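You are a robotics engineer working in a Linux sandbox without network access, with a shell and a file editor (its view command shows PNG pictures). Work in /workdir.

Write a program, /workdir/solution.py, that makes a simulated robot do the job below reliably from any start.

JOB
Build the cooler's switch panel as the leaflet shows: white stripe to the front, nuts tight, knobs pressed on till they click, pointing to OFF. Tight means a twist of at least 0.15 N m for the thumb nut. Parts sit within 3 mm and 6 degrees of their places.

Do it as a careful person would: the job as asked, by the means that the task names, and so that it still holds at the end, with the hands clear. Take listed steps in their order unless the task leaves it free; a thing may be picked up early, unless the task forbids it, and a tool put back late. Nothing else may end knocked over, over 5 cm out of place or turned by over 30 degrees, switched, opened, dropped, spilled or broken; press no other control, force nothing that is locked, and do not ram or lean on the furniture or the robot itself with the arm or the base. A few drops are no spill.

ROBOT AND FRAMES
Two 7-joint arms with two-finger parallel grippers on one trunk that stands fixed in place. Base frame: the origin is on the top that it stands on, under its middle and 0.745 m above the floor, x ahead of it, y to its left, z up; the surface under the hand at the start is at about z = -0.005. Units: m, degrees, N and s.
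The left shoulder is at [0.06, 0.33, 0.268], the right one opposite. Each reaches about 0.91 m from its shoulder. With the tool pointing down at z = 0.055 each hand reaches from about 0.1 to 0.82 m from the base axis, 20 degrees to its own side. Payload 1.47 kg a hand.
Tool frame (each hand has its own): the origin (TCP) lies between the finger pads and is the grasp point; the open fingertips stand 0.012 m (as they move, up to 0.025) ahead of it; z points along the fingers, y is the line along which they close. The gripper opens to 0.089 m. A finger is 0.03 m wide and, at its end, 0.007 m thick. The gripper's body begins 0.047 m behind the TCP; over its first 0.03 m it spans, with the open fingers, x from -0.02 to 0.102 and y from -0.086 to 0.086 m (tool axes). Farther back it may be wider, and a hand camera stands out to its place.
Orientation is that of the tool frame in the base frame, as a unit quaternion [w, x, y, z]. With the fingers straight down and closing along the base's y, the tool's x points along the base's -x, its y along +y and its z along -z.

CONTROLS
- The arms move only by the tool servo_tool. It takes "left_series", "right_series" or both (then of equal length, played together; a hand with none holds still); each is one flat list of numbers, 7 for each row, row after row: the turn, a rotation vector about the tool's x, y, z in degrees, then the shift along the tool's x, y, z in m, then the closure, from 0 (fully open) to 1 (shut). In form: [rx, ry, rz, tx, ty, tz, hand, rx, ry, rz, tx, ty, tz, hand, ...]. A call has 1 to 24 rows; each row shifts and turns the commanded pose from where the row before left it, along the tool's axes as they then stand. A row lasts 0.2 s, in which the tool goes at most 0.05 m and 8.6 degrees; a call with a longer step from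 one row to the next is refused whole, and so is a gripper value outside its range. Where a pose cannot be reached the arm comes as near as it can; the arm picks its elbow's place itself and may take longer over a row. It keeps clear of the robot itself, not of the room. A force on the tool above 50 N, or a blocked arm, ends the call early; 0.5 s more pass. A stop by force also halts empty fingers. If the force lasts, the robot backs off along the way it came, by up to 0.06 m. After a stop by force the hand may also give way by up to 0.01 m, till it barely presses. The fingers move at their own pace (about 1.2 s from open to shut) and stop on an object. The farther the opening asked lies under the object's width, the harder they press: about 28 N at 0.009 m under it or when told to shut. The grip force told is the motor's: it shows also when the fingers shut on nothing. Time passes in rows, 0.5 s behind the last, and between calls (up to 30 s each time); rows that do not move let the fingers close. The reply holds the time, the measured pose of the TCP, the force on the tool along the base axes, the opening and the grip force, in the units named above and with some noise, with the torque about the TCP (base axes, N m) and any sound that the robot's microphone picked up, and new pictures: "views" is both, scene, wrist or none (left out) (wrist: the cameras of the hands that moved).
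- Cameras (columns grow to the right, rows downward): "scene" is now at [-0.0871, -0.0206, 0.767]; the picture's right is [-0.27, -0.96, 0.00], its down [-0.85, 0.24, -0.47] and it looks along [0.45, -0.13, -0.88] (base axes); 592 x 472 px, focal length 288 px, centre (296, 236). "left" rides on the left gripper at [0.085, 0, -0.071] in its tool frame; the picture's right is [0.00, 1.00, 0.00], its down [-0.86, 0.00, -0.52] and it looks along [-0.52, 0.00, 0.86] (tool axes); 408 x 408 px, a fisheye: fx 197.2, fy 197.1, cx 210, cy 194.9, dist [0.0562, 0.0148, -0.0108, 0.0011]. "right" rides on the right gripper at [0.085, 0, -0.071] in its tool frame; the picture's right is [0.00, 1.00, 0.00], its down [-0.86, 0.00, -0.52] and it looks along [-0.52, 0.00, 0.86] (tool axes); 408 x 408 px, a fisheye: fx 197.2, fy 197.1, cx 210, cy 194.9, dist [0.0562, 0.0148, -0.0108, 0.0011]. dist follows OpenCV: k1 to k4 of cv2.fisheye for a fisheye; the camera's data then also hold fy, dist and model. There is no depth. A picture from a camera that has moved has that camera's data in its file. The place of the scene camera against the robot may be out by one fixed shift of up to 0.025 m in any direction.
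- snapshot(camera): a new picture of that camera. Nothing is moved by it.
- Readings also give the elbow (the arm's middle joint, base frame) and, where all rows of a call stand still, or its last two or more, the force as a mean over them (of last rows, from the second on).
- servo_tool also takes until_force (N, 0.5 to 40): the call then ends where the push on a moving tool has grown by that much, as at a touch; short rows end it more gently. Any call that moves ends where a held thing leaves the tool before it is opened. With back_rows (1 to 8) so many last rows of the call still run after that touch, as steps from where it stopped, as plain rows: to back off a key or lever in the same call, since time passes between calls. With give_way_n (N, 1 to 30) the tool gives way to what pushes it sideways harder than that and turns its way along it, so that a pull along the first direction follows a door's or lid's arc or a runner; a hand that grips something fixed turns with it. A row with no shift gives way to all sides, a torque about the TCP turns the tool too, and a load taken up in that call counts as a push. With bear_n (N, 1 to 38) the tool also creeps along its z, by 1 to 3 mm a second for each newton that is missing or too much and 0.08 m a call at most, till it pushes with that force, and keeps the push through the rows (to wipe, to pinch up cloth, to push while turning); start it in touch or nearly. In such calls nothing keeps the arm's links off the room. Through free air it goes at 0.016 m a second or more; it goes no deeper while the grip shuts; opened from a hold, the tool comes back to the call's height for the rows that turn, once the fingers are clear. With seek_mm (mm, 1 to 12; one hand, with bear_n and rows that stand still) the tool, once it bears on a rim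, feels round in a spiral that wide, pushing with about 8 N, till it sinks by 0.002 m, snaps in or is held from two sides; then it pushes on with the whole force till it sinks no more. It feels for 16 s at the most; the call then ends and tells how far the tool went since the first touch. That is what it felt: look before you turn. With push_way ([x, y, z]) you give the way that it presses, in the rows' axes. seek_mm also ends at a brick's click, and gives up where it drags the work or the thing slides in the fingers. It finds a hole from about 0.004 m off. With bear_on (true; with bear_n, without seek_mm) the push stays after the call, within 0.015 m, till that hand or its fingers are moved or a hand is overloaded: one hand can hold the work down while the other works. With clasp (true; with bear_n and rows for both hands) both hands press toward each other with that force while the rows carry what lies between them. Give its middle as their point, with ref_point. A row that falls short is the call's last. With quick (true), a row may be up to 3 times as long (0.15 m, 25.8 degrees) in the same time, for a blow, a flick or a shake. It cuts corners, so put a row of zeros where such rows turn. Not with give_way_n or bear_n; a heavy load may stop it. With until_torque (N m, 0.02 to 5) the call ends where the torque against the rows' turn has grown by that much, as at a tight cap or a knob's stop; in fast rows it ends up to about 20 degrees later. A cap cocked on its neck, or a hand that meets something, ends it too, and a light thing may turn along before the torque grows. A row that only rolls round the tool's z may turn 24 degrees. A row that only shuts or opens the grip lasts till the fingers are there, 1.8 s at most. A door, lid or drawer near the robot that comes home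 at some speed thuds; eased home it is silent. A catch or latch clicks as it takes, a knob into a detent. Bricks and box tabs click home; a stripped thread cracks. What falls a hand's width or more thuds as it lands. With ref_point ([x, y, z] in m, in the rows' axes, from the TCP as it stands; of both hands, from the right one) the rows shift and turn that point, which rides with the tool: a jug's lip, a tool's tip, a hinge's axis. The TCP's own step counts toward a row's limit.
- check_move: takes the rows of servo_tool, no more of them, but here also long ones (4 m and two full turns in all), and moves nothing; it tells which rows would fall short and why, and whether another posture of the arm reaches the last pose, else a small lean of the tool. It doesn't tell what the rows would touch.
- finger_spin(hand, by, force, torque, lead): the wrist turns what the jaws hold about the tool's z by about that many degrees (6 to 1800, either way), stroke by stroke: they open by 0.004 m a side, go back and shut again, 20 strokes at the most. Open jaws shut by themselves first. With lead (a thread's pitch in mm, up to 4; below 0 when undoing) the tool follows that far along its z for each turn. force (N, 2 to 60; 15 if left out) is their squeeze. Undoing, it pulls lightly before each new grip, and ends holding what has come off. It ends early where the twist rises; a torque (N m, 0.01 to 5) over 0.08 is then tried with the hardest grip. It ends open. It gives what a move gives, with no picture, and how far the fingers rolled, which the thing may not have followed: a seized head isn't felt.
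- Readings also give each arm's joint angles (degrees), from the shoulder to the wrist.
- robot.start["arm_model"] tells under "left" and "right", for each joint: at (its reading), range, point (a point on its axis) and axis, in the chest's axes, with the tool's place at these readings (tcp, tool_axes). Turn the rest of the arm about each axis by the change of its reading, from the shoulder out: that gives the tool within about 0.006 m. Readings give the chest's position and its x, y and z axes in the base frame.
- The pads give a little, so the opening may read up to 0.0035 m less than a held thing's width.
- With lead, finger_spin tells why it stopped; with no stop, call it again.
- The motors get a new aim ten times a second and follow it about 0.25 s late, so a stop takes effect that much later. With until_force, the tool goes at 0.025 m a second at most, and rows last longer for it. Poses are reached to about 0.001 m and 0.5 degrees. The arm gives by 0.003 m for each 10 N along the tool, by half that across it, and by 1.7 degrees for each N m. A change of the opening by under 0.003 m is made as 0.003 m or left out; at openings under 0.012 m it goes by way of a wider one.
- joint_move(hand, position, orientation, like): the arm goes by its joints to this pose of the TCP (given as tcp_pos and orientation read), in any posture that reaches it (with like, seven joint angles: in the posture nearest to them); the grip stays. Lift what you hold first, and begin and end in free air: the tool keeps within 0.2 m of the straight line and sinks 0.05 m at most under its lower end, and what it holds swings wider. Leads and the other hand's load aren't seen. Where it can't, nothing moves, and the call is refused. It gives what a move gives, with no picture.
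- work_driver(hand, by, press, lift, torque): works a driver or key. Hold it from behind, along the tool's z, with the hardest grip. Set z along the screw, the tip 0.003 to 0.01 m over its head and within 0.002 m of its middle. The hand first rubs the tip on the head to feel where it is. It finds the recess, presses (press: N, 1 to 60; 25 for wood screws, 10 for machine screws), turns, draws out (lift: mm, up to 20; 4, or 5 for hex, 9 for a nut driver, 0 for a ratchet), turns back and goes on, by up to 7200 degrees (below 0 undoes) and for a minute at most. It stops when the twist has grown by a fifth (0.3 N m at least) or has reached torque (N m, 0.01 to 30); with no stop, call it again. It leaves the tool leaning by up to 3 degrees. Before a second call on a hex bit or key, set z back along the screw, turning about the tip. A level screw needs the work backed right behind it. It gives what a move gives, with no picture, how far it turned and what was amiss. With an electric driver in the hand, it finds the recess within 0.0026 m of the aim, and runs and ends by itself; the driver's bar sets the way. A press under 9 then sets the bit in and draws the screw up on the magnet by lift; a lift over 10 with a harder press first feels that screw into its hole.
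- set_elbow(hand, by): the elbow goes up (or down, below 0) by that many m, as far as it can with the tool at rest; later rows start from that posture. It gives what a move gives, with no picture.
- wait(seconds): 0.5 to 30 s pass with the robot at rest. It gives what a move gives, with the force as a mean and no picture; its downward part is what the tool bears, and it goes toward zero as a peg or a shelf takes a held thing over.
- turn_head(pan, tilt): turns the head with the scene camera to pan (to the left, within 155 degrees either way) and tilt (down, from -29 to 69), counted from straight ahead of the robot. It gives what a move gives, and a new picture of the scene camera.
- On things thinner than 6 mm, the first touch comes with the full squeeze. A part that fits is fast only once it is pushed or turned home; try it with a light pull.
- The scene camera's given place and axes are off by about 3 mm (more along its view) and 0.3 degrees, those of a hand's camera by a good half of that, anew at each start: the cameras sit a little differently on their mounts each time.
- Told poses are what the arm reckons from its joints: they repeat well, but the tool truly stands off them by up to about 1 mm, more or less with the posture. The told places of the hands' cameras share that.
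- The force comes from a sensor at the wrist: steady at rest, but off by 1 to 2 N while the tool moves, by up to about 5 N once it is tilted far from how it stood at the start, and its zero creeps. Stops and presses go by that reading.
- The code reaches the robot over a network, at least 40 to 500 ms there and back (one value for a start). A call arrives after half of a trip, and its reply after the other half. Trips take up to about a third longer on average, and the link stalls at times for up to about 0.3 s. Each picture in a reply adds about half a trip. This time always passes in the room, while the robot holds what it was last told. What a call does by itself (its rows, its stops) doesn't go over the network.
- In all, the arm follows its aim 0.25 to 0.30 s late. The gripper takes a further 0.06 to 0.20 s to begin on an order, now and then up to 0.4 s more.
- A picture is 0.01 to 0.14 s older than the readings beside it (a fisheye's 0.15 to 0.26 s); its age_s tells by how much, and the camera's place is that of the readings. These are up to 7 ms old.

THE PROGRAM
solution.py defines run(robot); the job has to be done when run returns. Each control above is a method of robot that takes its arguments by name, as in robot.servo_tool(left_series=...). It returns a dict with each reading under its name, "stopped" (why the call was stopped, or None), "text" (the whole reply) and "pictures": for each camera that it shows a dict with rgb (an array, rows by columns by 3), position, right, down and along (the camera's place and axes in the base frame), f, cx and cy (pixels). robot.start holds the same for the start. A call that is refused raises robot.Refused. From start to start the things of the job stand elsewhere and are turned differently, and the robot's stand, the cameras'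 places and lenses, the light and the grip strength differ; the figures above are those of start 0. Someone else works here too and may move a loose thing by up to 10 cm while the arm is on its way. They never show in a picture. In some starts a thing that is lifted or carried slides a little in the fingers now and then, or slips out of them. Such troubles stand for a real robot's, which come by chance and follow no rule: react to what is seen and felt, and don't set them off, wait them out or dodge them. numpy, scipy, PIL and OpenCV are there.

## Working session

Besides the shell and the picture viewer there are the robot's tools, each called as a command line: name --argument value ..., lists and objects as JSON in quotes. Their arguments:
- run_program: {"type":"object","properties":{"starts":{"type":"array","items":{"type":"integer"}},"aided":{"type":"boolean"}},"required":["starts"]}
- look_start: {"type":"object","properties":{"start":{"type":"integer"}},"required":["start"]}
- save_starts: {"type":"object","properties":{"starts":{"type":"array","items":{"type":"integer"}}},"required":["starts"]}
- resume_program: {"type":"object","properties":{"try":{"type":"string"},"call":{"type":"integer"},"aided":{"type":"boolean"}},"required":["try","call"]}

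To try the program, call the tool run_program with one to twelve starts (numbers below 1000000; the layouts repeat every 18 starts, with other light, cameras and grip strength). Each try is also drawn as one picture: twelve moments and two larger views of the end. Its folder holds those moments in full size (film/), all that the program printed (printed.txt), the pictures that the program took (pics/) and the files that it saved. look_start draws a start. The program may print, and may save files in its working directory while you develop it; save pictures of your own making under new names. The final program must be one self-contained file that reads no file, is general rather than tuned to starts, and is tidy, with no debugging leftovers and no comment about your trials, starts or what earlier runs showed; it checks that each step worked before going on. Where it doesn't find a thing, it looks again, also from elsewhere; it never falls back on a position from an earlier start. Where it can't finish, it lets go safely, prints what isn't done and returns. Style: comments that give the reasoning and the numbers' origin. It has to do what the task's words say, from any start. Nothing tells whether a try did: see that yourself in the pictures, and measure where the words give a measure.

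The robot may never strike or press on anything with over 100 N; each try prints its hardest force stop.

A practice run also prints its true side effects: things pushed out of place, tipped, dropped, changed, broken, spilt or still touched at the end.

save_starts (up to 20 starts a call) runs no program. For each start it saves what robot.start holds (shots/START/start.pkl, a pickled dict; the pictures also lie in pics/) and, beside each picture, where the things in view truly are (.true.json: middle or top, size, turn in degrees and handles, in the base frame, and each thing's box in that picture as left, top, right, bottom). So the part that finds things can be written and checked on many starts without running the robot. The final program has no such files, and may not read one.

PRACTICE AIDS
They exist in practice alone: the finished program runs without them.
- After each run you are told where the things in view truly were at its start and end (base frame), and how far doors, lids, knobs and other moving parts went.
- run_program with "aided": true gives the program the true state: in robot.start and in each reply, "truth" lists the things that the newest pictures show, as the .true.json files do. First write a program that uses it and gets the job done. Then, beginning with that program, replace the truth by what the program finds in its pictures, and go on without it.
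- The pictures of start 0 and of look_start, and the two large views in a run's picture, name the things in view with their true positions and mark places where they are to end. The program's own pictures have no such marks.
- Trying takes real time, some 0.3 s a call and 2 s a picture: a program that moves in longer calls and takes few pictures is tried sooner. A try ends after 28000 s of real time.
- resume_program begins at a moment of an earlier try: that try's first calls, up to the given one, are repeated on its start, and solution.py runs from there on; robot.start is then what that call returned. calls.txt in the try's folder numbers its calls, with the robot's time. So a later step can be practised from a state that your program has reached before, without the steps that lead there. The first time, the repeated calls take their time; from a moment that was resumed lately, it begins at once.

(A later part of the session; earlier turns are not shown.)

```bash
cd /workdir; ls; ls src dev runs; cat src/a_head.py src/b_shape.py src/c_models.py
```

```text
dev
pics
runs
shots
solution.py
src
start0
dev:
base0.py
dims.py
e1.py
e2.py
e3.py
e4.py
e5.py
e6.py
kin0.py
lib.py
t1.py
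t2.py
t3.py
t4.py
vt.py

runs:
002_start12
003_start7
004_start7
005_start12
006_start12
007_start12
008_start12

src:
a_head.py
b_shape.py
c_models.py
d_vision.py
"""Builds the cooler's switch panel in the leaflet's order."""
import itertools

import cv2
import numpy as np
from scipy import ndimage
from scipy.spatial.transform import Rotation

MM = 0.001
UP = np.array([0.0, 0.0, 1.0])


# ----------------------------------------------------------------------------
# Poses: 4 x 4 matrices, metres and degrees
# ----------------------------------------------------------------------------

def turn(axis, degrees):
    """Rotation matrices about axis 0, 1 or 2."""
    a = np.radians(degrees)
    i, j = (axis + 1) % 3, (axis + 2) % 3
    m = np.zeros(np.shape(a) + (3, 3))
    m[..., axis, axis] = 1
    m[..., i, i] = m[..., j, j] = np.cos(a)
    m[..., j, i] = np.sin(a)
    m[..., i, j] = -np.sin(a)
    return m


def pose(place=(0, 0, 0), rotation=None, yaw=0.0):
    m = np.eye(4)
    m[:3, :3] = turn(2, yaw) if rotation is None else rotation
    m[:3, 3] = place
    return m


def inverse(m):
    return pose(-m[:3, :3].T @ m[:3, 3], m[:3, :3].T)


def apply(m, points):
    return np.asarray(points) @ m[:3, :3].T + m[:3, 3]


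def shifted(m, by):
    return pose(m[:3, 3] + by, m[:3, :3])


def nudged(m, step):
    """m shifted by step[:3] and turned about its own origin by step[3:] (radians)."""
    return pose(m[:3, 3] + step[:3], cv2.Rodrigues(np.array(step[3:], float))[0] @ m[:3, :3])


def yaw_of(m):
    return np.degrees(np.arctan2(m[1, 0], m[0, 0]))


def lean_of(m):
    return np.degrees(np.arccos(np.clip(m[2, 2], -1, 1)))


def wrap(degrees, period=360.0):
    return (degrees + period / 2) % period - period / 2


def norm(v):
    return np.sqrt(np.sum(np.square(v), axis=-1))


def unit(v):
    return v / (norm(v)[..., None] + 1e-12)


def apart(a, b):
    """Distance and angle between two poses."""
    cos = (np.trace(a[:3, :3].T @ b[:3, :3]) - 1) / 2
    return norm(a[:3, 3] - b[:3, 3]), np.degrees(np.arccos(np.clip(cos, -1, 1)))


# ----------------------------------------------------------------------------
# Shapes: boxes and upright cylinders, used both for seeing and for clearance
# ----------------------------------------------------------------------------

# Colours as the cameras show them once the bench top is scaled to a grey of 115.
COLOURS = {
    'bench': (115, 115, 115), 'blue': (12, 62, 122), 'black': (30, 30, 30),
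    'yellow': (165, 125, 12), 'red': (135, 15, 10), 'green': (24, 82, 30),
    'brass': (135, 90, 12), 'navy': (48, 55, 100), 'white': (178, 170, 164),
    'cream': (165, 158, 142), 'wood': (135, 98, 58), 'steel': (140, 135, 130),
    'grey': (116, 116, 117), 'slate': (66, 66, 66), 'hole': (14, 14, 14),
    'flank': (118, 112, 106),
}
LABELS = list(COLOURS)
PALETTE = np.array([COLOURS[name] for name in LABELS], np.float32)


def box(colour, x0, x1, y0, y1, z0, z1):
    return colour, (x0, y0, z0), (x1, y1, z1), False, 0


def cyl(colour, radius, z0, z1, x=0, y=0, bore=0):
    return colour, (x - radius, y - radius, z0), (x + radius, y + radius, z1), True, bore


class Shape:
    """A rigid thing made of solids, which are given in millimetres."""

    def __init__(self, *solids):
        colour, low, high, is_round, bore = zip(*solids)
        low, high = np.array(low) * MM, np.array(high) * MM
        self.solids = solids
        self.label = np.array([LABELS.index(c) for c in colour])
        self.centre, self.half = (low + high) / 2, np.abs(high - low) / 2
        self.round, self.bore = np.array(is_round), np.array(bore) * MM
        self.low, self.high = (self.centre - self.half).min(0), (self.centre + self.half).max(0)
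        self.middle = (self.low + self.high) / 2
        self._rims = None

    def rims(self):
        """Points along all sharp edges, about 2 mm apart, with their tangents."""
        if self._rims is None:
            points, tangents, owner = [], [], []
            for n, (c, h, is_round, bore) in enumerate(zip(self.centre, self.half, self.round, self.bore)):
                for side in (1, -1) if h[2] > 0.3 * MM else (1,):
                    for r in [r for r in (h[0], bore) if is_round and r > 0]:
                        a = np.linspace(0, 2 * np.pi, int(np.clip(r / MM * 3, 12, 48)), False)
                        points.append(c + np.c_[r * np.cos(a), r * np.sin(a), 0 * a + side * h[2]])
                        tangents.append(np.c_[-np.sin(a), np.cos(a), 0 * a])
                    for axis, other in itertools.product(range(3), (1, -1)):
                        if is_round or h[axis] < 0.9 * MM:
                            continue
                        count = int(np.clip(h[axis] / MM, 1, 40))
                        u = np.tile(np.insert([float(other), side], axis, 0), (count, 1))
                        u[:, axis] = np.linspace(-1, 1, count + 2)[1:-1]
                        points.append(c + u * h)
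                        tangents.append(np.tile(np.eye(3)[axis], (count, 1)))
            self._rims = np.concatenate(points), np.concatenate(tangents)
        return self._rims

    def outline(self, eye):
        """The rims plus the cylinders' flanks as they are seen from eye."""
        points, tangents = ([a] for a in self.rims())
        for c, h in zip(self.centre[self.round], self.half[self.round]):
            across = unit(np.array([c[1] - eye[1], eye[0] - c[0], 0])) * h[0]
            rise = np.linspace(-1, 1, int(h[2] / MM) + 2)[1:-1, None] * h[2] * UP
            points += [c + across + rise, c - across + rise]
            tangents.append(np.tile(UP, (2 * len(rise), 1)))
        return np.concatenate(points), np.concatenate(tangents)

    def cast(self, eye, points, grow=0.0):
        """First hit of the rays eye -> points: its label (0 for none) and its share of the way."""
        o = (eye - self.centre).astype(np.float32)
        d = (points - eye).astype(np.float32) + np.float32(1e-9)
        h = (self.half + grow).astype(np.float32)
        mid, span = -o.T[:, None] / d.T[..., None], h.T[:, None] / np.abs(d.T[..., None])
        near, far = (mid - span).max(0), (mid + span).min(0)
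        k = self.round
        if k.any():
            flat = (d[:, :2] ** 2).sum(1)[:, None]
            closest = -(d[:, :2] @ o[k, :2].T) / flat
            miss = (d[:, :1] * o[k, 1] - d[:, 1:2] * o[k, 0]) ** 2 / flat
            outer = np.sqrt(np.maximum(h[k, 0] ** 2 - miss, 0) / flat)
            inner = np.sqrt(np.maximum(self.bore[k] ** 2 - miss, 0) / flat)
            enter = np.maximum(near[:, k], closest - outer)
            near[:, k] = np.where(np.abs(enter - closest) < inner, closest + inner, enter)
            far[:, k] = np.minimum(far[:, k], closest + outer)
        near[(near >= far) | (near <= 0)] = np.inf
        share = near.min(1)
        return np.where(np.isfinite(share), self.label[near.argmin(1)], 0), share

    def distance(self, points):
        """Signed distance of points from the nearest solid."""
        rel = np.abs(points[..., None, :] - self.centre)
        d = rel - self.half
        k = self.round
        d[..., k, 0] = norm(rel[..., k, :2]) - self.half[k, 0]
        d[..., k, 1] = -1
        return (norm(np.maximum(d, 0)) + np.minimum(d.max(-1), 0)).min(-1)


def switch_shape(colour):
    return Shape(box(colour, -15, 15, -13, 13, 0, 20), cyl('steel', 5, 20, 28), cyl('white', 3, 28, 40),
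                 *[box('brass', x - 2.4, x + 2.4, 13, 21, 4.4, 4.9) for x in (-7, 0, 7)])


def switch_seat(colour, x):
    return [box(colour, x - 18.5, x + 18.5, -16.5, -13.6, 11, 17.4),
            *[box(colour, x + s * 15.7, x + s * 18.5, -13.6, 13.6, 11, 17.4) for s in (1, -1)],
            *[box(colour, x + s * 11.1, x + s * 18.5, 13.6, 16.5, 11, 17.4) for s in (1, -1)]]


CHASSIS = Shape(box('wood', -162.5, 162.5, -43.5, 43.5, 0, 6), box('cream', -147.8, 147.8, -28.8, 28.8, 6, 11),
                *switch_seat('blue', -72), *switch_seat('black', 0), *switch_seat('yellow', 72),
                cyl('red', 11.4, 11, 17.3, x=-36, bore=8.5), cyl('green', 12.4, 11, 17.3, x=36, bore=9.5),
                box('cream', 102, 118, -18, 18, 11, 23),
                *[s for x in (-137, 137) for s in (cyl('cream', 6, 11, 34, x=x), cyl('steel', 2.6, 34, 55, x=x))])
PLATE = Shape(box('navy', -148, 148, -29, 29, 0, 26), box('white', -144, 144, -29.2, -29, 8, 18),
              *[cyl('hole', r, 25.9, 26.1, x=x) for x, r in ((-137, 3.5), (-72, 6), (-36, 7), (0, 6), (36, 7.5), (72, 6), (137, 3.5))])
LAMP = Shape(cyl('red', 8, 0, 12), cyl('red', 6, 12, 31))
FUSE = Shape(cyl('green', 9, 0, 12), cyl('green', 6.5, 12, 32))
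CAPACITOR = Shape(box('slate', -9, 9, -18, 18, 0, 20.9), box('grey', -9, 9, -18, 18, 20.9, 21))
NUT = Shape(cyl('brass', 7, 0, 4), cyl('brass', 11, 4, 14), cyl('hole', 3, 13.9, 14.1))
KNOB = Shape(cyl('flank', 19, 0, 16), cyl('white', 18, 16, 18), box('red', -1.2, 1.2, 6, 17, 18, 18.2))


def fingertip(gap):
    return np.sqrt(0.055 ** 2 - (gap / 2 - 0.009) ** 2) - 0.0298


def finger_shape(gap):
    g, tip = gap / 2 / MM, fingertip(gap) / MM
    return Shape(*[solid for s in (1, -1) for solid in (
        box('hole', -15, 15, s * g, s * (g + 6.5), tip - 38, tip),
        box('hole', -15, 15, s * (g + 2), s * (g + 12), tip - 45, tip - 18))])
```

```bash
cd /workdir; cat src/d_vision.py; cat dev/base0.py; cat dev/lib.py
```

```text
# ----------------------------------------------------------------------------
# Seeing: fit a shape's outline to the edges in one or more pictures
# ----------------------------------------------------------------------------

class View:
    """One picture with the pose of its camera."""

    def __init__(self, picture, arm=None):
        self.picture, self.arm = picture, arm
        axes = np.c_[picture['right'], picture['down'], picture['along']]
        self.told = pose(picture['position'], Rotation.from_matrix(axes).as_matrix())
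        self.tool, self.gap = (arm.tool, arm.gap) if arm else (None, None)
        self.rgb = cv2.GaussianBlur(np.asarray(picture['rgb'], np.float32), (0, 0), 0.6)

    @property
    def camera(self):
        return self.told @ self.arm.lens_error if self.arm else self.told

    @property
    def eye(self):
        return self.camera[:3, 3]

    def pixels(self, local):
        """Pixels of points that are given in the camera's own frame."""
        p = self.picture
        radius = norm(local[..., :2]) + 1e-12
        if p.get('model') == 'fisheye':
            angle = np.minimum(np.arctan2(radius, local[..., 2]), 1.5)
            scale = angle * np.polyval([*p['dist'][::-1], 1], angle ** 2) / radius
        else:
            scale = 1 / np.maximum(local[..., 2], 1e-3)
        return local[..., :2] * scale[..., None] * [p['f'], p.get('fy', p['f'])] + [p['cx'] - PC, p['cy'] - PC]

    def project(self, points):
        return self.pixels(apply(inverse(self.camera), points))

    def shows(self, points):
        """Whether points are inside the picture and not behind this camera's own hand."""
        uv = self.project(points)
        size = np.array(self.rgb.shape[1::-1])
        ok = ((uv > 4) & (uv < size - 5)).all(-1)
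        if self.arm:
            ok &= (norm(uv - size / 2) < 215) & (uv[..., 1] < self.picture['cy'] + 100)
            back = inverse(self.tool)
            ok &= finger_shape(self.gap).cast(apply(back, self.eye), apply(back, points), 1.5 * MM)[0] == 0
        return ok

PC = 0.0

def sample(image, uv):
    uv = np.asarray(uv, np.float32)
    return cv2.remap(image, uv[..., 0], uv[..., 1], cv2.INTER_CUBIC, borderMode=cv2.BORDER_REPLICATE)


def borders(view, shape, at, masked=True):
    """Outline points where one colour meets another: points, pixels, normals, both labels."""
    eye = apply(inverse(at), view.eye)
    points, tangents = shape.outline(eye)
    pixel = norm(points - eye)[:, None] / view.picture['f']
    across = unit(np.cross(tangents, points - eye)) * pixel
    # Both colours have to be over a pixel wide, or blur would merge two edges.
    probes = np.concatenate([points + s * across for s in (-1.2, -0.1, 0.1, 1.2)])
    label = shape.cast(eye, probes)[0].reshape(4, -1)
    keep = (label[0] == label[1]) & (label[1] != label[2]) & (label[2] == label[3])
    if masked and keep.any():
        keep[keep] = view.shows(apply(at, points[keep]))
    points, tangents, across = points[keep], tangents[keep], across[keep]
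    uv, ahead, beside = view.project(apply(at, np.array([points, points + tangents * 1e-4, points + across])))
    normal = unit(ahead - uv)[:, ::-1] * [1, -1]
    normal *= np.sign(((beside - uv) * normal).sum(1))[:, None]
    return points, uv, normal, label[1, keep], label[2, keep]


def contrast(step, before, after):
    """How strongly colour steps (points x samples x 3) go the way their labels promise."""
    promised = PALETTE[after] - PALETTE[before]
    signed = np.einsum('nkc,nc->nk', step, unit(promised))
    # Between like colours the light decides which side is brighter.
    return np.where(norm(promised)[:, None] > 60, signed, np.abs(step.sum(-1)) / np.sqrt(3))


def match(view, shape, at, reach, masked=True):
    """Seeks each border point's edge within reach pixels: points, normals, pixels, weights."""
    points, uv, normal, before, after = borders(view, shape, at, masked)
    if not len(points):
        return points, normal, uv, np.zeros(0)
    offsets = np.arange(-reach - 1, reach + 1.01, 0.5)
    profile = sample(view.rgb, uv[:, None] + offsets[:, None] * normal[:, None])
    slope = contrast(profile[:, 2:] - profile[:, :-2], before, after)
    left, mid, right = slope[:, :-2], slope[:, 1:-1], slope[:, 2:]
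    peak = (mid >= left) & (mid > right) & (mid > 0)
    best = (peak * mid * np.exp(-(offsets[2:-2] / reach) ** 2)).argmax(1)
    left, mid, right, peak = (a[np.arange(len(best)), best] for a in (left, mid, right, peak))
    found = offsets[2:-2][best] + peak * 0.25 * (left - right) / np.minimum(left - 2 * mid + right, -1e-6)
    # Grain gives slopes of about 3 grey levels a pixel.
    weight = peak * np.clip((mid - 3) / 9, 0, 1)
    return points, normal, uv + found[:, None] * normal, weight


def misfit(view, matched, at, camera=None):
    points, normal, found, _ = matched
    local = apply(inverse(view.camera if camera is None else camera) @ at, points)
    return ((view.pixels(local) - found) * normal).sum(1)


def solve(residual, weight, spread, width, start=None):
    """Robust Gauss-Newton; spread is each unknown's prior scatter (0 keeps it fixed)."""
    spread = np.asarray(spread, float)
    x = np.zeros(len(spread)) if start is None else np.array(start)
    free = np.flatnonzero(spread)
    r0 = residual(x)
    slope = np.stack([(residual(x + 1e-5 * np.eye(len(x))[i]) - r0) / 1e-5 for i in free], 1)
    step, prior = np.zeros(len(free)), 1 / spread[free] ** 2
    for _ in range(5):
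        weighted = slope.T * weight / (1 + ((r0 + slope @ step) / width) ** 2) ** 2
        step = -np.linalg.solve(weighted @ slope + np.diag(prior), weighted @ r0 + prior * x[free])
    x[free] += step
    return x


ON_BENCH = (0.01, 0.01, 0, 0, 0, 0.3)
LEVEL = (0.01, 0.01, 0.01, 0, 0, 0.3)
FREE = (0.01, 0.01, 0.01, 0.2, 0.2, 0.2)


def refine(views, shape, at, spread=ON_BENCH, reaches=(5, 3, 2, 2), masked=True):
    """The pose near at that fits best, and the share of the outline that is found there."""
    quality = 0.0
    for reach in reaches:
        matched = [match(v, shape, at, reach, masked) for v in views]
        weight = np.concatenate([m[3] for m in matched])
        if weight.sum() < 6:
            return at, 0.0

        def residual(x):
            return np.concatenate([misfit(v, m, nudged(at, x)) for v, m in zip(views, matched)])

        x = solve(residual, weight, spread, reach / 2)
        quality = np.mean(np.sqrt(weight) * (np.abs(residual(x)) < 0.9))
        at = nudged(at, x)
    return at, quality


import numpy as np, pickle
from scipy.spatial.transform import Rotation as Rot

def quat_R(q): return Rot.from_quat([q[1],q[2],q[3],q[0]]).as_matrix()
def Rz(a): return Rot.from_euler('z',a,degrees=True).as_matrix()
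def down(yaw=0,pitch=0):
    # pitch>0: fingers lean forward (away from the camera side)
    return Rz(yaw)@Rot.from_euler('y',-pitch,degrees=True).as_matrix()@np.diag([-1.,1,-1])
CAM=np.array([0.085,0,-0.071])
class Arm:
    def __init__(s,robot,name):
        s.r=robot;s.n=name;s.take(robot.start);s.g=0.0 if s.last[name+'_finger_gap']>0.085 else 1.0
    def take(s,r):
        s.last=r;s.p=np.array(r[s.n+'_tcp_pos']);s.R=quat_R(r[s.n+'_orientation']);return r
    def rows(s,p,R,step=0.045,p0=None,R0=None):
        p0=s.p if p0 is None else p0;R0=s.R if R0 is None else R0
        rv=Rot.from_matrix(R0.T@R).as_rotvec()
        n=int(max(1,np.ceil(np.linalg.norm(p-p0)/step),np.ceil(np.degrees(np.linalg.norm(rv))/8)))
        out=[];Rc=R0
        for i in range(n):
            out.append(list(np.degrees(rv/n))+list(Rc.T@((p-p0)/n))+[s.g]);Rc=Rc@Rot.from_rotvec(rv/n).as_matrix()
        return out
    def servo(s,rows,**k):
        return s.take(s.r.servo_tool(**{s.n+'_series':[float(x) for r in rows for x in r]},**k))
    def go(s,p,R=None,step=0.045,**k):
        p=np.array(p,float);R=s.R if R is None else R
        rows=s.rows(p,R,step)
        for i in range(0,len(rows),24):
            r=s.servo(rows[i:i+24],**k)
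            if r['stopped']:break
        print(s.n,'go',p.round(4),'->',s.p,'ang',round(np.degrees(Rot.from_matrix(s.R.T@R).magnitude()),2),'F',r[s.n+'_wrist_force'],r['stopped'],'t',r['time'])
        return r
    def grip(s,gap):
        s.g=float(np.clip(1-gap/0.089,0,1));r=s.servo([[0]*6+[s.g]])
        print(s.n,'grip',gap,r[s.n+'_finger_gap'],r[s.n+'_grasp_force'],r[s.n+'_wrist_force'],s.p);return r
    def snap(s):
        return s.r.snapshot(camera=s.n)
    def cam_at(s,c,R):
        s.go(np.array(c)-R@CAM,R);return s.snap()
def truth(r):
    return r['truth']

# ---- kinematics (right-arm sign convention; left flips joints 1,3,5,7)
SIGN={'right':np.ones(7),'left':np.array([-1,1,-1,1,-1,1,-1.])}
SH={'right':np.array([0.06,-0.33,0.268]),'left':np.array([0.06,0.33,0.268])}
LIM=np.array([[-175,175],[-116,118],[-175,175],[-3,181],[-175,175],[-95,178],[-175,175.]])
OFF=np.array([[0,0,0],[0,0,0],[0,0,.293],[.0525,0,0],[-.0775,0,.3425],[0,0,0],[-.076,0,.097]])
def rot(ax,a):
    a=np.radians(a);c,s=np.cos(a),np.sin(a);M=np.zeros(np.shape(a)+(3,3));i,j=(ax+1)%3,(ax+2)%3
    M[...,ax,ax]=1;M[...,i,i]=c;M[...,j,j]=c;M[...,j,i]=s;M[...,i,j]=-s;return M
def fk(side,q):
    q=np.asarray(q)*SIGN[side];R=np.eye(3);p=SH[side];Rs=[];ps=[]
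    for i in range(7):
        p=p+R@OFF[i];R=R@rot(2-i%2,q[...,i]);Rs.append(R);ps.append(np.broadcast_to(p,R.shape[:-1]))
    ps.append(p+R[...,2]*0.1498);Rs.append(R*[-1,-1,1]);return ps,Rs
def ik(side,p,R,q7=np.arange(-170,171,5.)):
    R6=(R*[-1,-1,1])@rot(2,-q7)
    W=p-R[:,2]*0.1498-R6@OFF[6]-SH[side]
    a=OFF[2]+OFF[3];b=OFF[4];la,lb=np.linalg.norm(a),np.linalg.norm(b);d=np.linalg.norm(W,axis=-1)
    out=[]
    with np.errstate(invalid='ignore'):
        q4=np.degrees(np.arccos((d*d-la*la-lb*lb)/(2*la*lb))+np.arctan2(a[0],a[2])-np.arctan2(b[0],b[2]))
        w4=rot(1,-q4)@a+b; w6=np.einsum('nji,nj->ni',R6,W)
        s5=np.degrees(np.arcsin(-w6[:,1]/w4[:,0]))
        for q5 in (s5,180-s5):
            w5=np.einsum('nij,nj->ni',rot(2,-q5),w4)
            q6=np.degrees(np.arctan2(w5[:,0],w5[:,2])-np.arctan2(w6[:,0],w6[:,2]))
            M=R6@rot(1,-q6)@rot(2,-q5)@rot(1,-q4)
            for s in (1,-1):
                q1=np.degrees(np.arctan2(s*M[:,1,2],s*M[:,0,2]));q2=s*np.degrees(np.arccos(M[:,2,2]));q3=np.degrees(np.arctan2(s*M[:,2,1],-s*M[:,2,0]))
                out.append(np.stack([q1,q2,q3,q4,q5,q6,q7],1))
    Q=(np.concatenate(out)+179)%360-179
    return Q[((Q>LIM[:,0]+5)&(Q<LIM[:,1]-5)).all(1)]*SIGN[side]
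def Rq(R):
    x,y,z,w=Rot.from_matrix(R).as_quat();return [float(w),float(x),float(y),float(z)]
def jm(s,p,R):
    p=np.array(p,float);Q=ik(s.n,p,R,np.arange(-168,169,1.))
    q=Q[np.argmin(abs(Q[:,2])+abs(Q[:,4])+0.3*np.maximum(abs(Q[:,6])-140,0))]
    try: r=s.take(s.r.joint_move(hand=s.n,position=p.tolist(),orientation=Rq(R),like=q.tolist()))
    except s.r.Refused as e: print('REFUSED',e);return
    print(s.n,'jm',p.round(4),'->',s.p,q.round(0),np.round(r[s.n+'_joint angles']-q,1),r['stopped'],r['time'])
Arm.jm=jm
Z7=lambda s:[0]*6+[s.g]
def fine(s,p,R,tol=0.0005):
    p=np.array(p,float)
    for i in range(5):
        e=p-s.p;a=Rot.from_matrix(s.R.T@R).as_rotvec()
        if np.linalg.norm(e[:2])<tol and abs(e[2])<0.001 and np.degrees(np.linalg.norm(a))<0.5:break
        k=1 if np.linalg.norm(e)>0.003 else 0.7
        s.servo(s.rows(s.p+k*e,s.R@Rot.from_rotvec(k*a).as_matrix(),0.02))
Arm.fine=fine
def rep(s,tag,p):
    r=s.last;extra=[l for l in r['text'].split('\n') if not l.startswith(('left_','right_','chest','head','time','left joints','right joints'))]
    print(tag,r['time'],((s.p-p)*1000).round(1),'yaw',round(np.degrees(np.arctan2(-s.R[1,0],-s.R[0,0])),1),'F',r[s.n+'_wrist_force'],'T',r[s.n+'_torque'],r[s.n+'_finger_gap'],r[s.n+'_grasp_force'],[e[:230].replace('the force on the tool changed by as much as was asked; the commanded pose now lies on the row\'s line, as far along as the tool got','') for e in extra])
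Arm.rep=rep
def tip(g): return np.sqrt(0.055**2-(g/2-0.009)**2)-0.0298
ZT=-0.0087;CY=-91.67
def seat(x,z): return np.array([.2145,-.0325,ZT+z])+Rz(CY)@[x,0,0]
U=np.array([0,0,1.])
def pick(A,xy,yaw,w,h,opening=0.016):
    p=np.array([*xy,ZT+h+tip(w)]);R=down(yaw);A.grip(w+opening);A.jm(p+0.08*U,R);A.fine(p,R);A.grip(0);A.go(p+0.08*U,R,step=0.02);return h+tip(w)
def tr(robot,A,name):
    r=A.snap();print([(t['centre'],t['yaw'],t['tilt'],t['foot_top_z'],{k:v for k,v in t.items() if k not in ('centre','yaw','tilt','foot_top_z','name','size')}) for t in r['truth'] if name in t['name']])
import glob,pickle,sys,time,json
for _f in sorted(glob.glob('/workdir/src/*.py')): exec(compile(open(_f).read(),_f,'exec'))
from vt import tile,load,pics
np.set_printoptions(precision=4,suppress=True,linewidth=170)
def overlay(v,items,size=None,scale=5,masked=True):
    U=[borders(v,s,T,masked)[1] for s,T in items];uv=np.concatenate(U)
    if not len(uv): return np.zeros((10,10,3),np.uint8)
    c=(uv.min(0)+uv.max(0))/2
    w,h=size if size else (uv.max(0)-uv.min(0)+16).astype(int)
    M=np.array([[scale,0,(w/2-c[0])*scale],[0,scale,(h/2-c[1])*scale]])
    im=cv2.warpAffine(np.ascontiguousarray(v.picture['rgb']),M,(int(w*scale),int(h*scale)),flags=cv2.INTER_CUBIC)
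    im=np.clip(im*1.3,0,255).astype(np.uint8)
    for p in uv@M[:,:2].T+M[:,2]: cv2.circle(im,(int(round(p[0])),int(round(p[1]))),1,(255,0,255),-1)
    return im
def fmt(T): return f'{(T[:3,3]*1000).round(2)} yaw {yaw_of(T):.2f} lean {lean_of(T):.2f}'
class FakeArm:
    def __init__(s,n): s.side=n;s.lens_error=np.eye(4)
    def take(s,r):
        q=r[s.side+'_orientation'];s.tool=pose(r[s.side+'_tcp_pos'],Rotation.from_quat([*q[1:],q[0]]).as_matrix());s.gap=r[s.side+'_finger_gap']
```

View /workdir/start0/pics/000_scene.png

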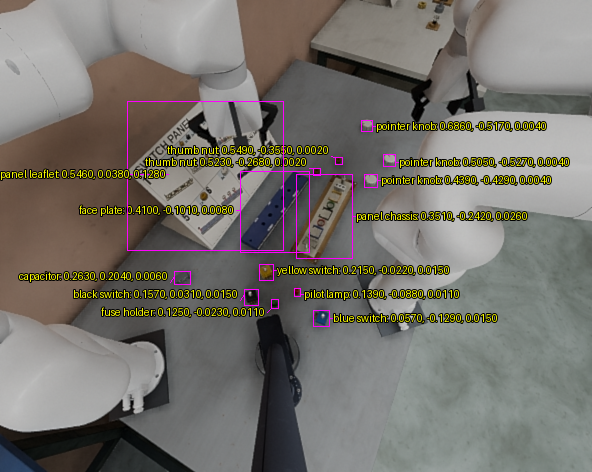

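```bash
cd /workdir; cat dev/vt.py; cat dev/dims.py; cat dev/e6.py; ls shots/0 shots/0/pics; cat shots/0/pics/000_scene.true.json | head -c 3500; ls runs/008_start12 runs/008_start12/pics | head -60
```

```text
import numpy as np, json, cv2, glob, os
from PIL import Image
def load(f):
    d=json.load(open(f[:-4]+'.json'));d={k:(np.array(v) if isinstance(v,list) else v) for k,v in d.items()}
    d['rgb']=np.array(Image.open(f).convert('RGB'));d['file']=f;return d
def project(pic,P):
    Q=(np.asarray(P,float)-pic['position']);x=Q@pic['right'];y=Q@pic['down'];z=Q@pic['along']
    if 'dist' in pic:
        r=np.hypot(x,y)+1e-12;t=np.arctan2(r,z);k=pic['dist'];t2=t*t
        td=t*(1+t2*(k[0]+t2*(k[1]+t2*(k[2]+t2*k[3]))))
        return np.stack([pic['cx']+pic['f']*td*x/r,pic['cy']+pic['fy']*td*y/r],-1)
    return np.stack([pic['cx']+pic['f']*x/z,pic['cy']+pic['f']*y/z],-1)
def ortho(pic,c,u,v,w,h,res):
    a,b=np.meshgrid((np.arange(int(w/res))*res-w/2),(np.arange(int(h/res))*res-h/2))
    P=np.array(c)+a[...,None]*np.array(u)+b[...,None]*np.array(v)
    uv=project(pic,P).astype(np.float32)
    return cv2.remap(pic['rgb'],uv[...,0],uv[...,1],cv2.INTER_CUBIC)
def tile(ims,n,out,scale=1):
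    ims=[cv2.resize(i,None,fx=scale,fy=scale,interpolation=cv2.INTER_CUBIC if scale>1 else cv2.INTER_AREA) for i in ims]
    H=max(i.shape[0] for i in ims);W=max(i.shape[1] for i in ims)
    ims=[np.pad(i,((0,H-i.shape[0]),(0,W-i.shape[1]),(0,0))) for i in ims]
    while len(ims)%n: ims.append(ims[0]*0)
    Image.fromarray(np.vstack([np.hstack(ims[i:i+n]) for i in range(0,len(ims),n)])).save(out)
def pics(run): return sorted(glob.glob(f'/workdir/runs/{run}*/pics/*.png'))
from lib import *
def bind(shape,P):
    best=np.full(len(P),1e9);I=np.zeros(len(P),int);B=np.zeros(len(P),bool)
    for n,(c,h,rd,b) in enumerate(zip(shape.centre,shape.half,shape.round,shape.bore)):
        rel=np.abs(P-c)
        for isb in ((0,1) if b>0 else (0,)):
            if rd: e=np.abs(norm(rel[:,:2])-(b if isb else h[0]))+np.maximum(rel[:,2]-h[2],0)
            else: e=np.sort(np.abs(rel-h),1)[:,:2].sum(1)+np.maximum(rel-h,0).sum(1)
            k=e<best-1e-9;best[k]=e[k];I[k]=n;B[k]=isb
    H=shape.half[I].copy();H[B,:2]=shape.bore[I][B,None]
    return I,B,(P-shape.centre[I])/H
def unbind(shape,b):
    I,B,U=b;H=shape.half[I].copy();H[B,:2]=shape.bore[I][B,None];return shape.centre[I]+U*H
def fitdims(make,par,obs,poses,spread=ON_BENCH,arms=(),masked=True,reaches=(5,3,2,2,2,2)):
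    """obs: (view, pose index, key)"""
    names=list(par);p=np.array([par[n] for n in names],float);poses=list(poses);np_=len(p);nP=len(poses)
    def T_of(v,i,x=None):
        if i is None: return v.tool
        return poses[i] if x is None else nudged(poses[i],x[np_+6*i:np_+6*i+6])
    for reach in reaches:
        S={k:make(k,**dict(zip(names,p))) for _,_,k in obs}
        ms=[match(v,S[k],T_of(v,i),reach,masked) for v,i,k in obs];bs=[bind(S[o[2]],m[0]) for o,m in zip(obs,ms)]
        w=np.concatenate([m[3] for m in ms])
        def f(x):
            S={k:make(k,**dict(zip(names,p+x[:np_]*1000))) for k in set(o[2] for o in obs)};out=[]
            for (v,i,k),m,b in zip(obs,ms,bs):
                cam=v.camera
                if v.arm in arms: j=np_+6*nP+6*arms.index(v.arm);cam=v.told@nudged(v.arm.lens_error,x[j:j+6])
                out.append(misfit(v,(unbind(S[k],b),)+m[1:],T_of(v,i,x),cam))
            return np.concatenate(out)
        x=solve(f,w,[0.002]*np_+list(spread)*nP+[.01]*6*len(arms),reach/2);r=f(x)
        p+=x[:np_]*1000;poses=[T_of(None,i,x) for i in range(nP)]
        for j,a in enumerate(arms): j=np_+6*nP+6*j;a.lens_error=nudged(a.lens_error,x[j:j+6])
    print({n:round(float(v),2) for n,v in zip(names,p)},'med',np.median(abs(r)).round(3))
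    for T in poses: print('   ',fmt(T))
    for a in arms: E=a.lens_error;print('   ',a.side,E[:3,3]*1000,np.degrees(cv2.Rodrigues(E[:3,:3])[0].ravel()))
    return dict(zip(names,p)),poses
def run(robot):
    L=Arm(robot,'left');R=Arm(robot,'right')
    R.go([0.3,-0.1,0.3]);R.jm([0.15,-0.7,0.3],down(90))
    p=seat(0,0.12);L.jm(p,down(CY-90));rng=np.random.default_rng(0)
    for amp,n in ((0.003,1),(0.01,1),(0.01,10)):
        for i in range(6):
            d=np.r_[rng.choice([-1,1],3)*amp*200,rng.choice([-1,1],3)*amp,0]
            R1=Rot.from_rotvec(np.radians(d[:3])).as_matrix()
            L.servo([d]+L.rows(np.zeros(3),np.eye(3),amp*1.7321/n+1e-6,d[3:6],R1));print('wig',amp,n,np.sign(d[3:6]),((L.p-p)*1000).round(1),L.last['left_joint angles'])
    for name,xy,yaw,pyaw,w,h,x in (('blue',(.3344,.2927),-110.9-90,CY-90,.03,.009,-.072),('yellow',(.3657,.1673),-91.5,CY,.026,.009,.072),
         ('fuse',(.2341,.1846),-90,CY,.013,.015,.036),('capac',(.2992,.2242),23.4+180,CY,.036,.0135,-.110),('plate',(.3614,-.0565),-87.6,CY,.058,.008,0)):
        d=pick(L,xy,yaw,w,h);p=seat(x,0.011+d);Rm=down(pyaw);up=0.03 if name=='plate' else 0.018
        L.jm(p+0.08*U,Rm)
        for off in {'fuse':[(1,0),(0,-1.5),(-1,1)],'capac':[(0,0),(1,0),(0,1.5),(0,0)]}.get(name,[(0,0)]):
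            o=Rz(CY)@[off[0]/1000,off[1]/1000,0];L.fine(p+o+up*U,Rm);L.rep(name+' hover',p)
            L.servo([[0,0,0,0,0,0.002,1]]*int(up/0.002+3),until_force=3);L.rep(' touch',p)
            L.servo([Z7(L)]*6,bear_n=5,views='wrist',**({'seek_mm':2.5} if name=='fuse' else {}));L.rep(' bear',p)
            if name in('fuse','capac'):L.servo([[0,0,0,0,0,-0.0015,1]]);L.rep(' ease',p)
        L.grip(w+0.008);L.go(L.p+0.08*U,Rm,step=0.02);tr(robot,L,name)
    L.jm([0.15,0.7,0.3],down(-90));A=R
    for xy,x,off in (((.348,-.2664),.137,0),((.3086,-.3802),-.137,0.001)):
        d=pick(A,xy,180,.022,.004);p=seat(x,0.055+d);Rm=down(-120);A.jm(p+0.06*U,Rm);A.fine(p+0.006*U+[off,0,0],Rm);A.rep('nut hover',p)
        A.servo([[0,0,0,0,0,0.002,1]]*15,until_force=3);A.rep(' touch',p)
        A.servo([Z7(A)]*6,bear_n=4,views='wrist');A.rep(' bear',p)
        for i in range(4):
            A.take(robot.finger_spin(hand='right',by=720 if i==0 else 1800,lead=1.0,torque=0.2));A.rep(' spin',p);tr(robot,A,'nut')
            if 'twist' in A.last['text']:break
        A.grip(0.034);A.go(A.p+0.06*U,step=0.02)
    for xy,yaw,x,off in (((.213,-.332),-174,.072,0),((.2206,-.4151),-95,-.072,0.001)):
        gy=180 if off==0 else 150;pp=np.array([*xy,ZT+0.003+tip(.039)]);A.grip(0.055);A.jm(pp+[0.08,0,0.08],down(gy));A.go(pp+0.08*U);A.fine(pp,down(gy));A.grip(0);A.go(pp+0.08*U);A.go(pp+[0.08,0,0.1])
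        p=seat(x,0.051+0.003+tip(.039));Rm=down(gy+CY-yaw);A.jm(p+0.06*U,Rm);A.fine(p+0.006*U+[off,0,0],Rm);A.rep('knob hover',p)
        A.servo([[0,0,0,0,0,0.002,1]]*12,until_force=3);A.rep(' touch',p)
        for f in (5,12,20,30,38):
            A.servo([Z7(A)]*6,bear_n=f);A.rep(' bear',p)
        A.servo([[0,0,0,0,0,-0.01,1]]);A.rep(' ease',p)
        A.grip(0.05);A.go(A.p+0.06*U,step=0.02);tr(robot,A,'knob')
shots/0:
pics
start.pkl

shots/0/pics:
000_left.json
000_left.png
000_left.true.json
000_right.json
000_right.png
000_right.true.json
000_scene.json
000_scene.png
000_scene.true.json
{"time_s": 0.0, "things": [{"name": "blue switch", "centre": [0.057, -0.129, 0.015], "size": [0.03, 0.034, 0.04], "yaw": -38.0, "tilt": 0, "foot_top_z": [-0.005, 0.035], "box": [313, 310, 329, 326]}, {"name": "black switch", "centre": [0.157, 0.031, 0.015], "size": [0.03, 0.034, 0.04], "yaw": 91.0, "tilt": 0, "foot_top_z": [-0.005, 0.035], "box": [244, 289, 258, 305]}, {"name": "yellow switch", "centre": [0.215, -0.022, 0.015], "size": [0.03, 0.034, 0.04], "yaw": 100.0, "tilt": 0, "foot_top_z": [-0.005, 0.035], "box": [259, 264, 273, 280]}, {"name": "capacitor", "centre": [0.263, 0.204, 0.006], "size": [0.018, 0.036, 0.021], "yaw": 14.0, "tilt": 0, "foot_top_z": [-0.005, 0.016], "box": [174, 271, 190, 284]}, {"name": "pilot lamp", "centre": [0.139, -0.088, 0.011], "size": [0.016, 0.016, 0.031], "yaw": 14.0, "tilt": 0, "foot_top_z": [-0.005, 0.026], "box": [294, 288, 300, 296]}, {"name": "fuse holder", "centre": [0.125, -0.023, 0.011], "size": [0.018, 0.018, 0.032], "yaw": -141.0, "tilt": 0, "foot_top_z": [-0.005, 0.027], "box": [271, 299, 278, 308]}, {"name": "face plate", "centre": [0.41, -0.101, 0.008], "size": [0.296, 0.058, 0.026], "yaw": -47.0, "tilt": 0, "foot_top_z": [-0.005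, 0.021], "box": [240, 171, 309, 252]}, {"name": "thumb nut", "centre": [0.523, -0.268, 0.002], "size": [0.022, 0.022, 0.014], "yaw": 109.0, "tilt": 0, "foot_top_z": [-0.005, 0.009], "box": [313, 168, 320, 175]}, {"name": "thumb nut", "centre": [0.549, -0.355, 0.002], "size": [0.022, 0.022, 0.014], "yaw": 61.0, "tilt": 0, "foot_top_z": [-0.005, 0.009], "box": [335, 157, 342, 164]}, {"name": "pointer knob", "centre": [0.439, -0.429, 0.004], "size": [0.039, 0.039, 0.018], "yaw": -90.0, "tilt": 0, "foot_top_z": [-0.005, 0.013], "box": [364, 174, 377, 187]}, {"name": "pointer knob", "centre": [0.505, -0.527, 0.004], "size": [0.039, 0.039, 0.018], "yaw": -93.0, "tilt": 0, "foot_top_z": [-0.005, 0.013], "box": [383, 154, 395, 166]}, {"name": "pointer knob", "centre": [0.686, -0.517, 0.004], "size": [0.039, 0.039, 0.018], "yaw": -7.0, "tilt": 0, "foot_top_z": [-0.005, 0.013], "box": [361, 120, 372, 131]}, {"name": "panel leaflet", "centre": [0.546, 0.038, 0.128], "size": [0.42, 0.193, 0.265], "yaw": -44.0, "tilt": 0, "foot_top_z": [-0.005, 0.26], "box": [127, 101, 283, 250]}, {"name": "panel chassis", "centre": [0.351, -0.242, 0.026], "size": [0.296, 0.058, 0.049], "yaw": -43.0, "tilt": 0, "foot_top_z": [0.001, 0.05], "box": [296, 174, 352, 258]}]}runs/008_start12:
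calls.txt
film
film.png
pics
printed.txt
solution.py

runs/008_start12/pics:
000_left.json
000_left.png
000_right.json
000_right.png
000_scene.json
000_scene.png
044_left.json
044_left.png
048_left.json
048_left.png
061_left.json
061_left.png
065_left.json
065_left.png
081_left.json
081_left.png
086_left.json
086_left.png
092_left.json
092_left.png
097_left.json
097_left.png
108_left.json
108_left.png
114_left.json
114_left.png
123_left.json
123_left.png
129_left.json
129_left.png
133_left.json
133_left.png
144_left.json
144_left.png
147_left.json
147_left.png
165_right.json
165_right.png
168_right.json
168_right.png
171_right.json
171_right.png
174_right.json
174_right.png
189_right.json
189_right.png
193_right.json
193_right.png
196_right.json
196_right.png
199_right.json
```

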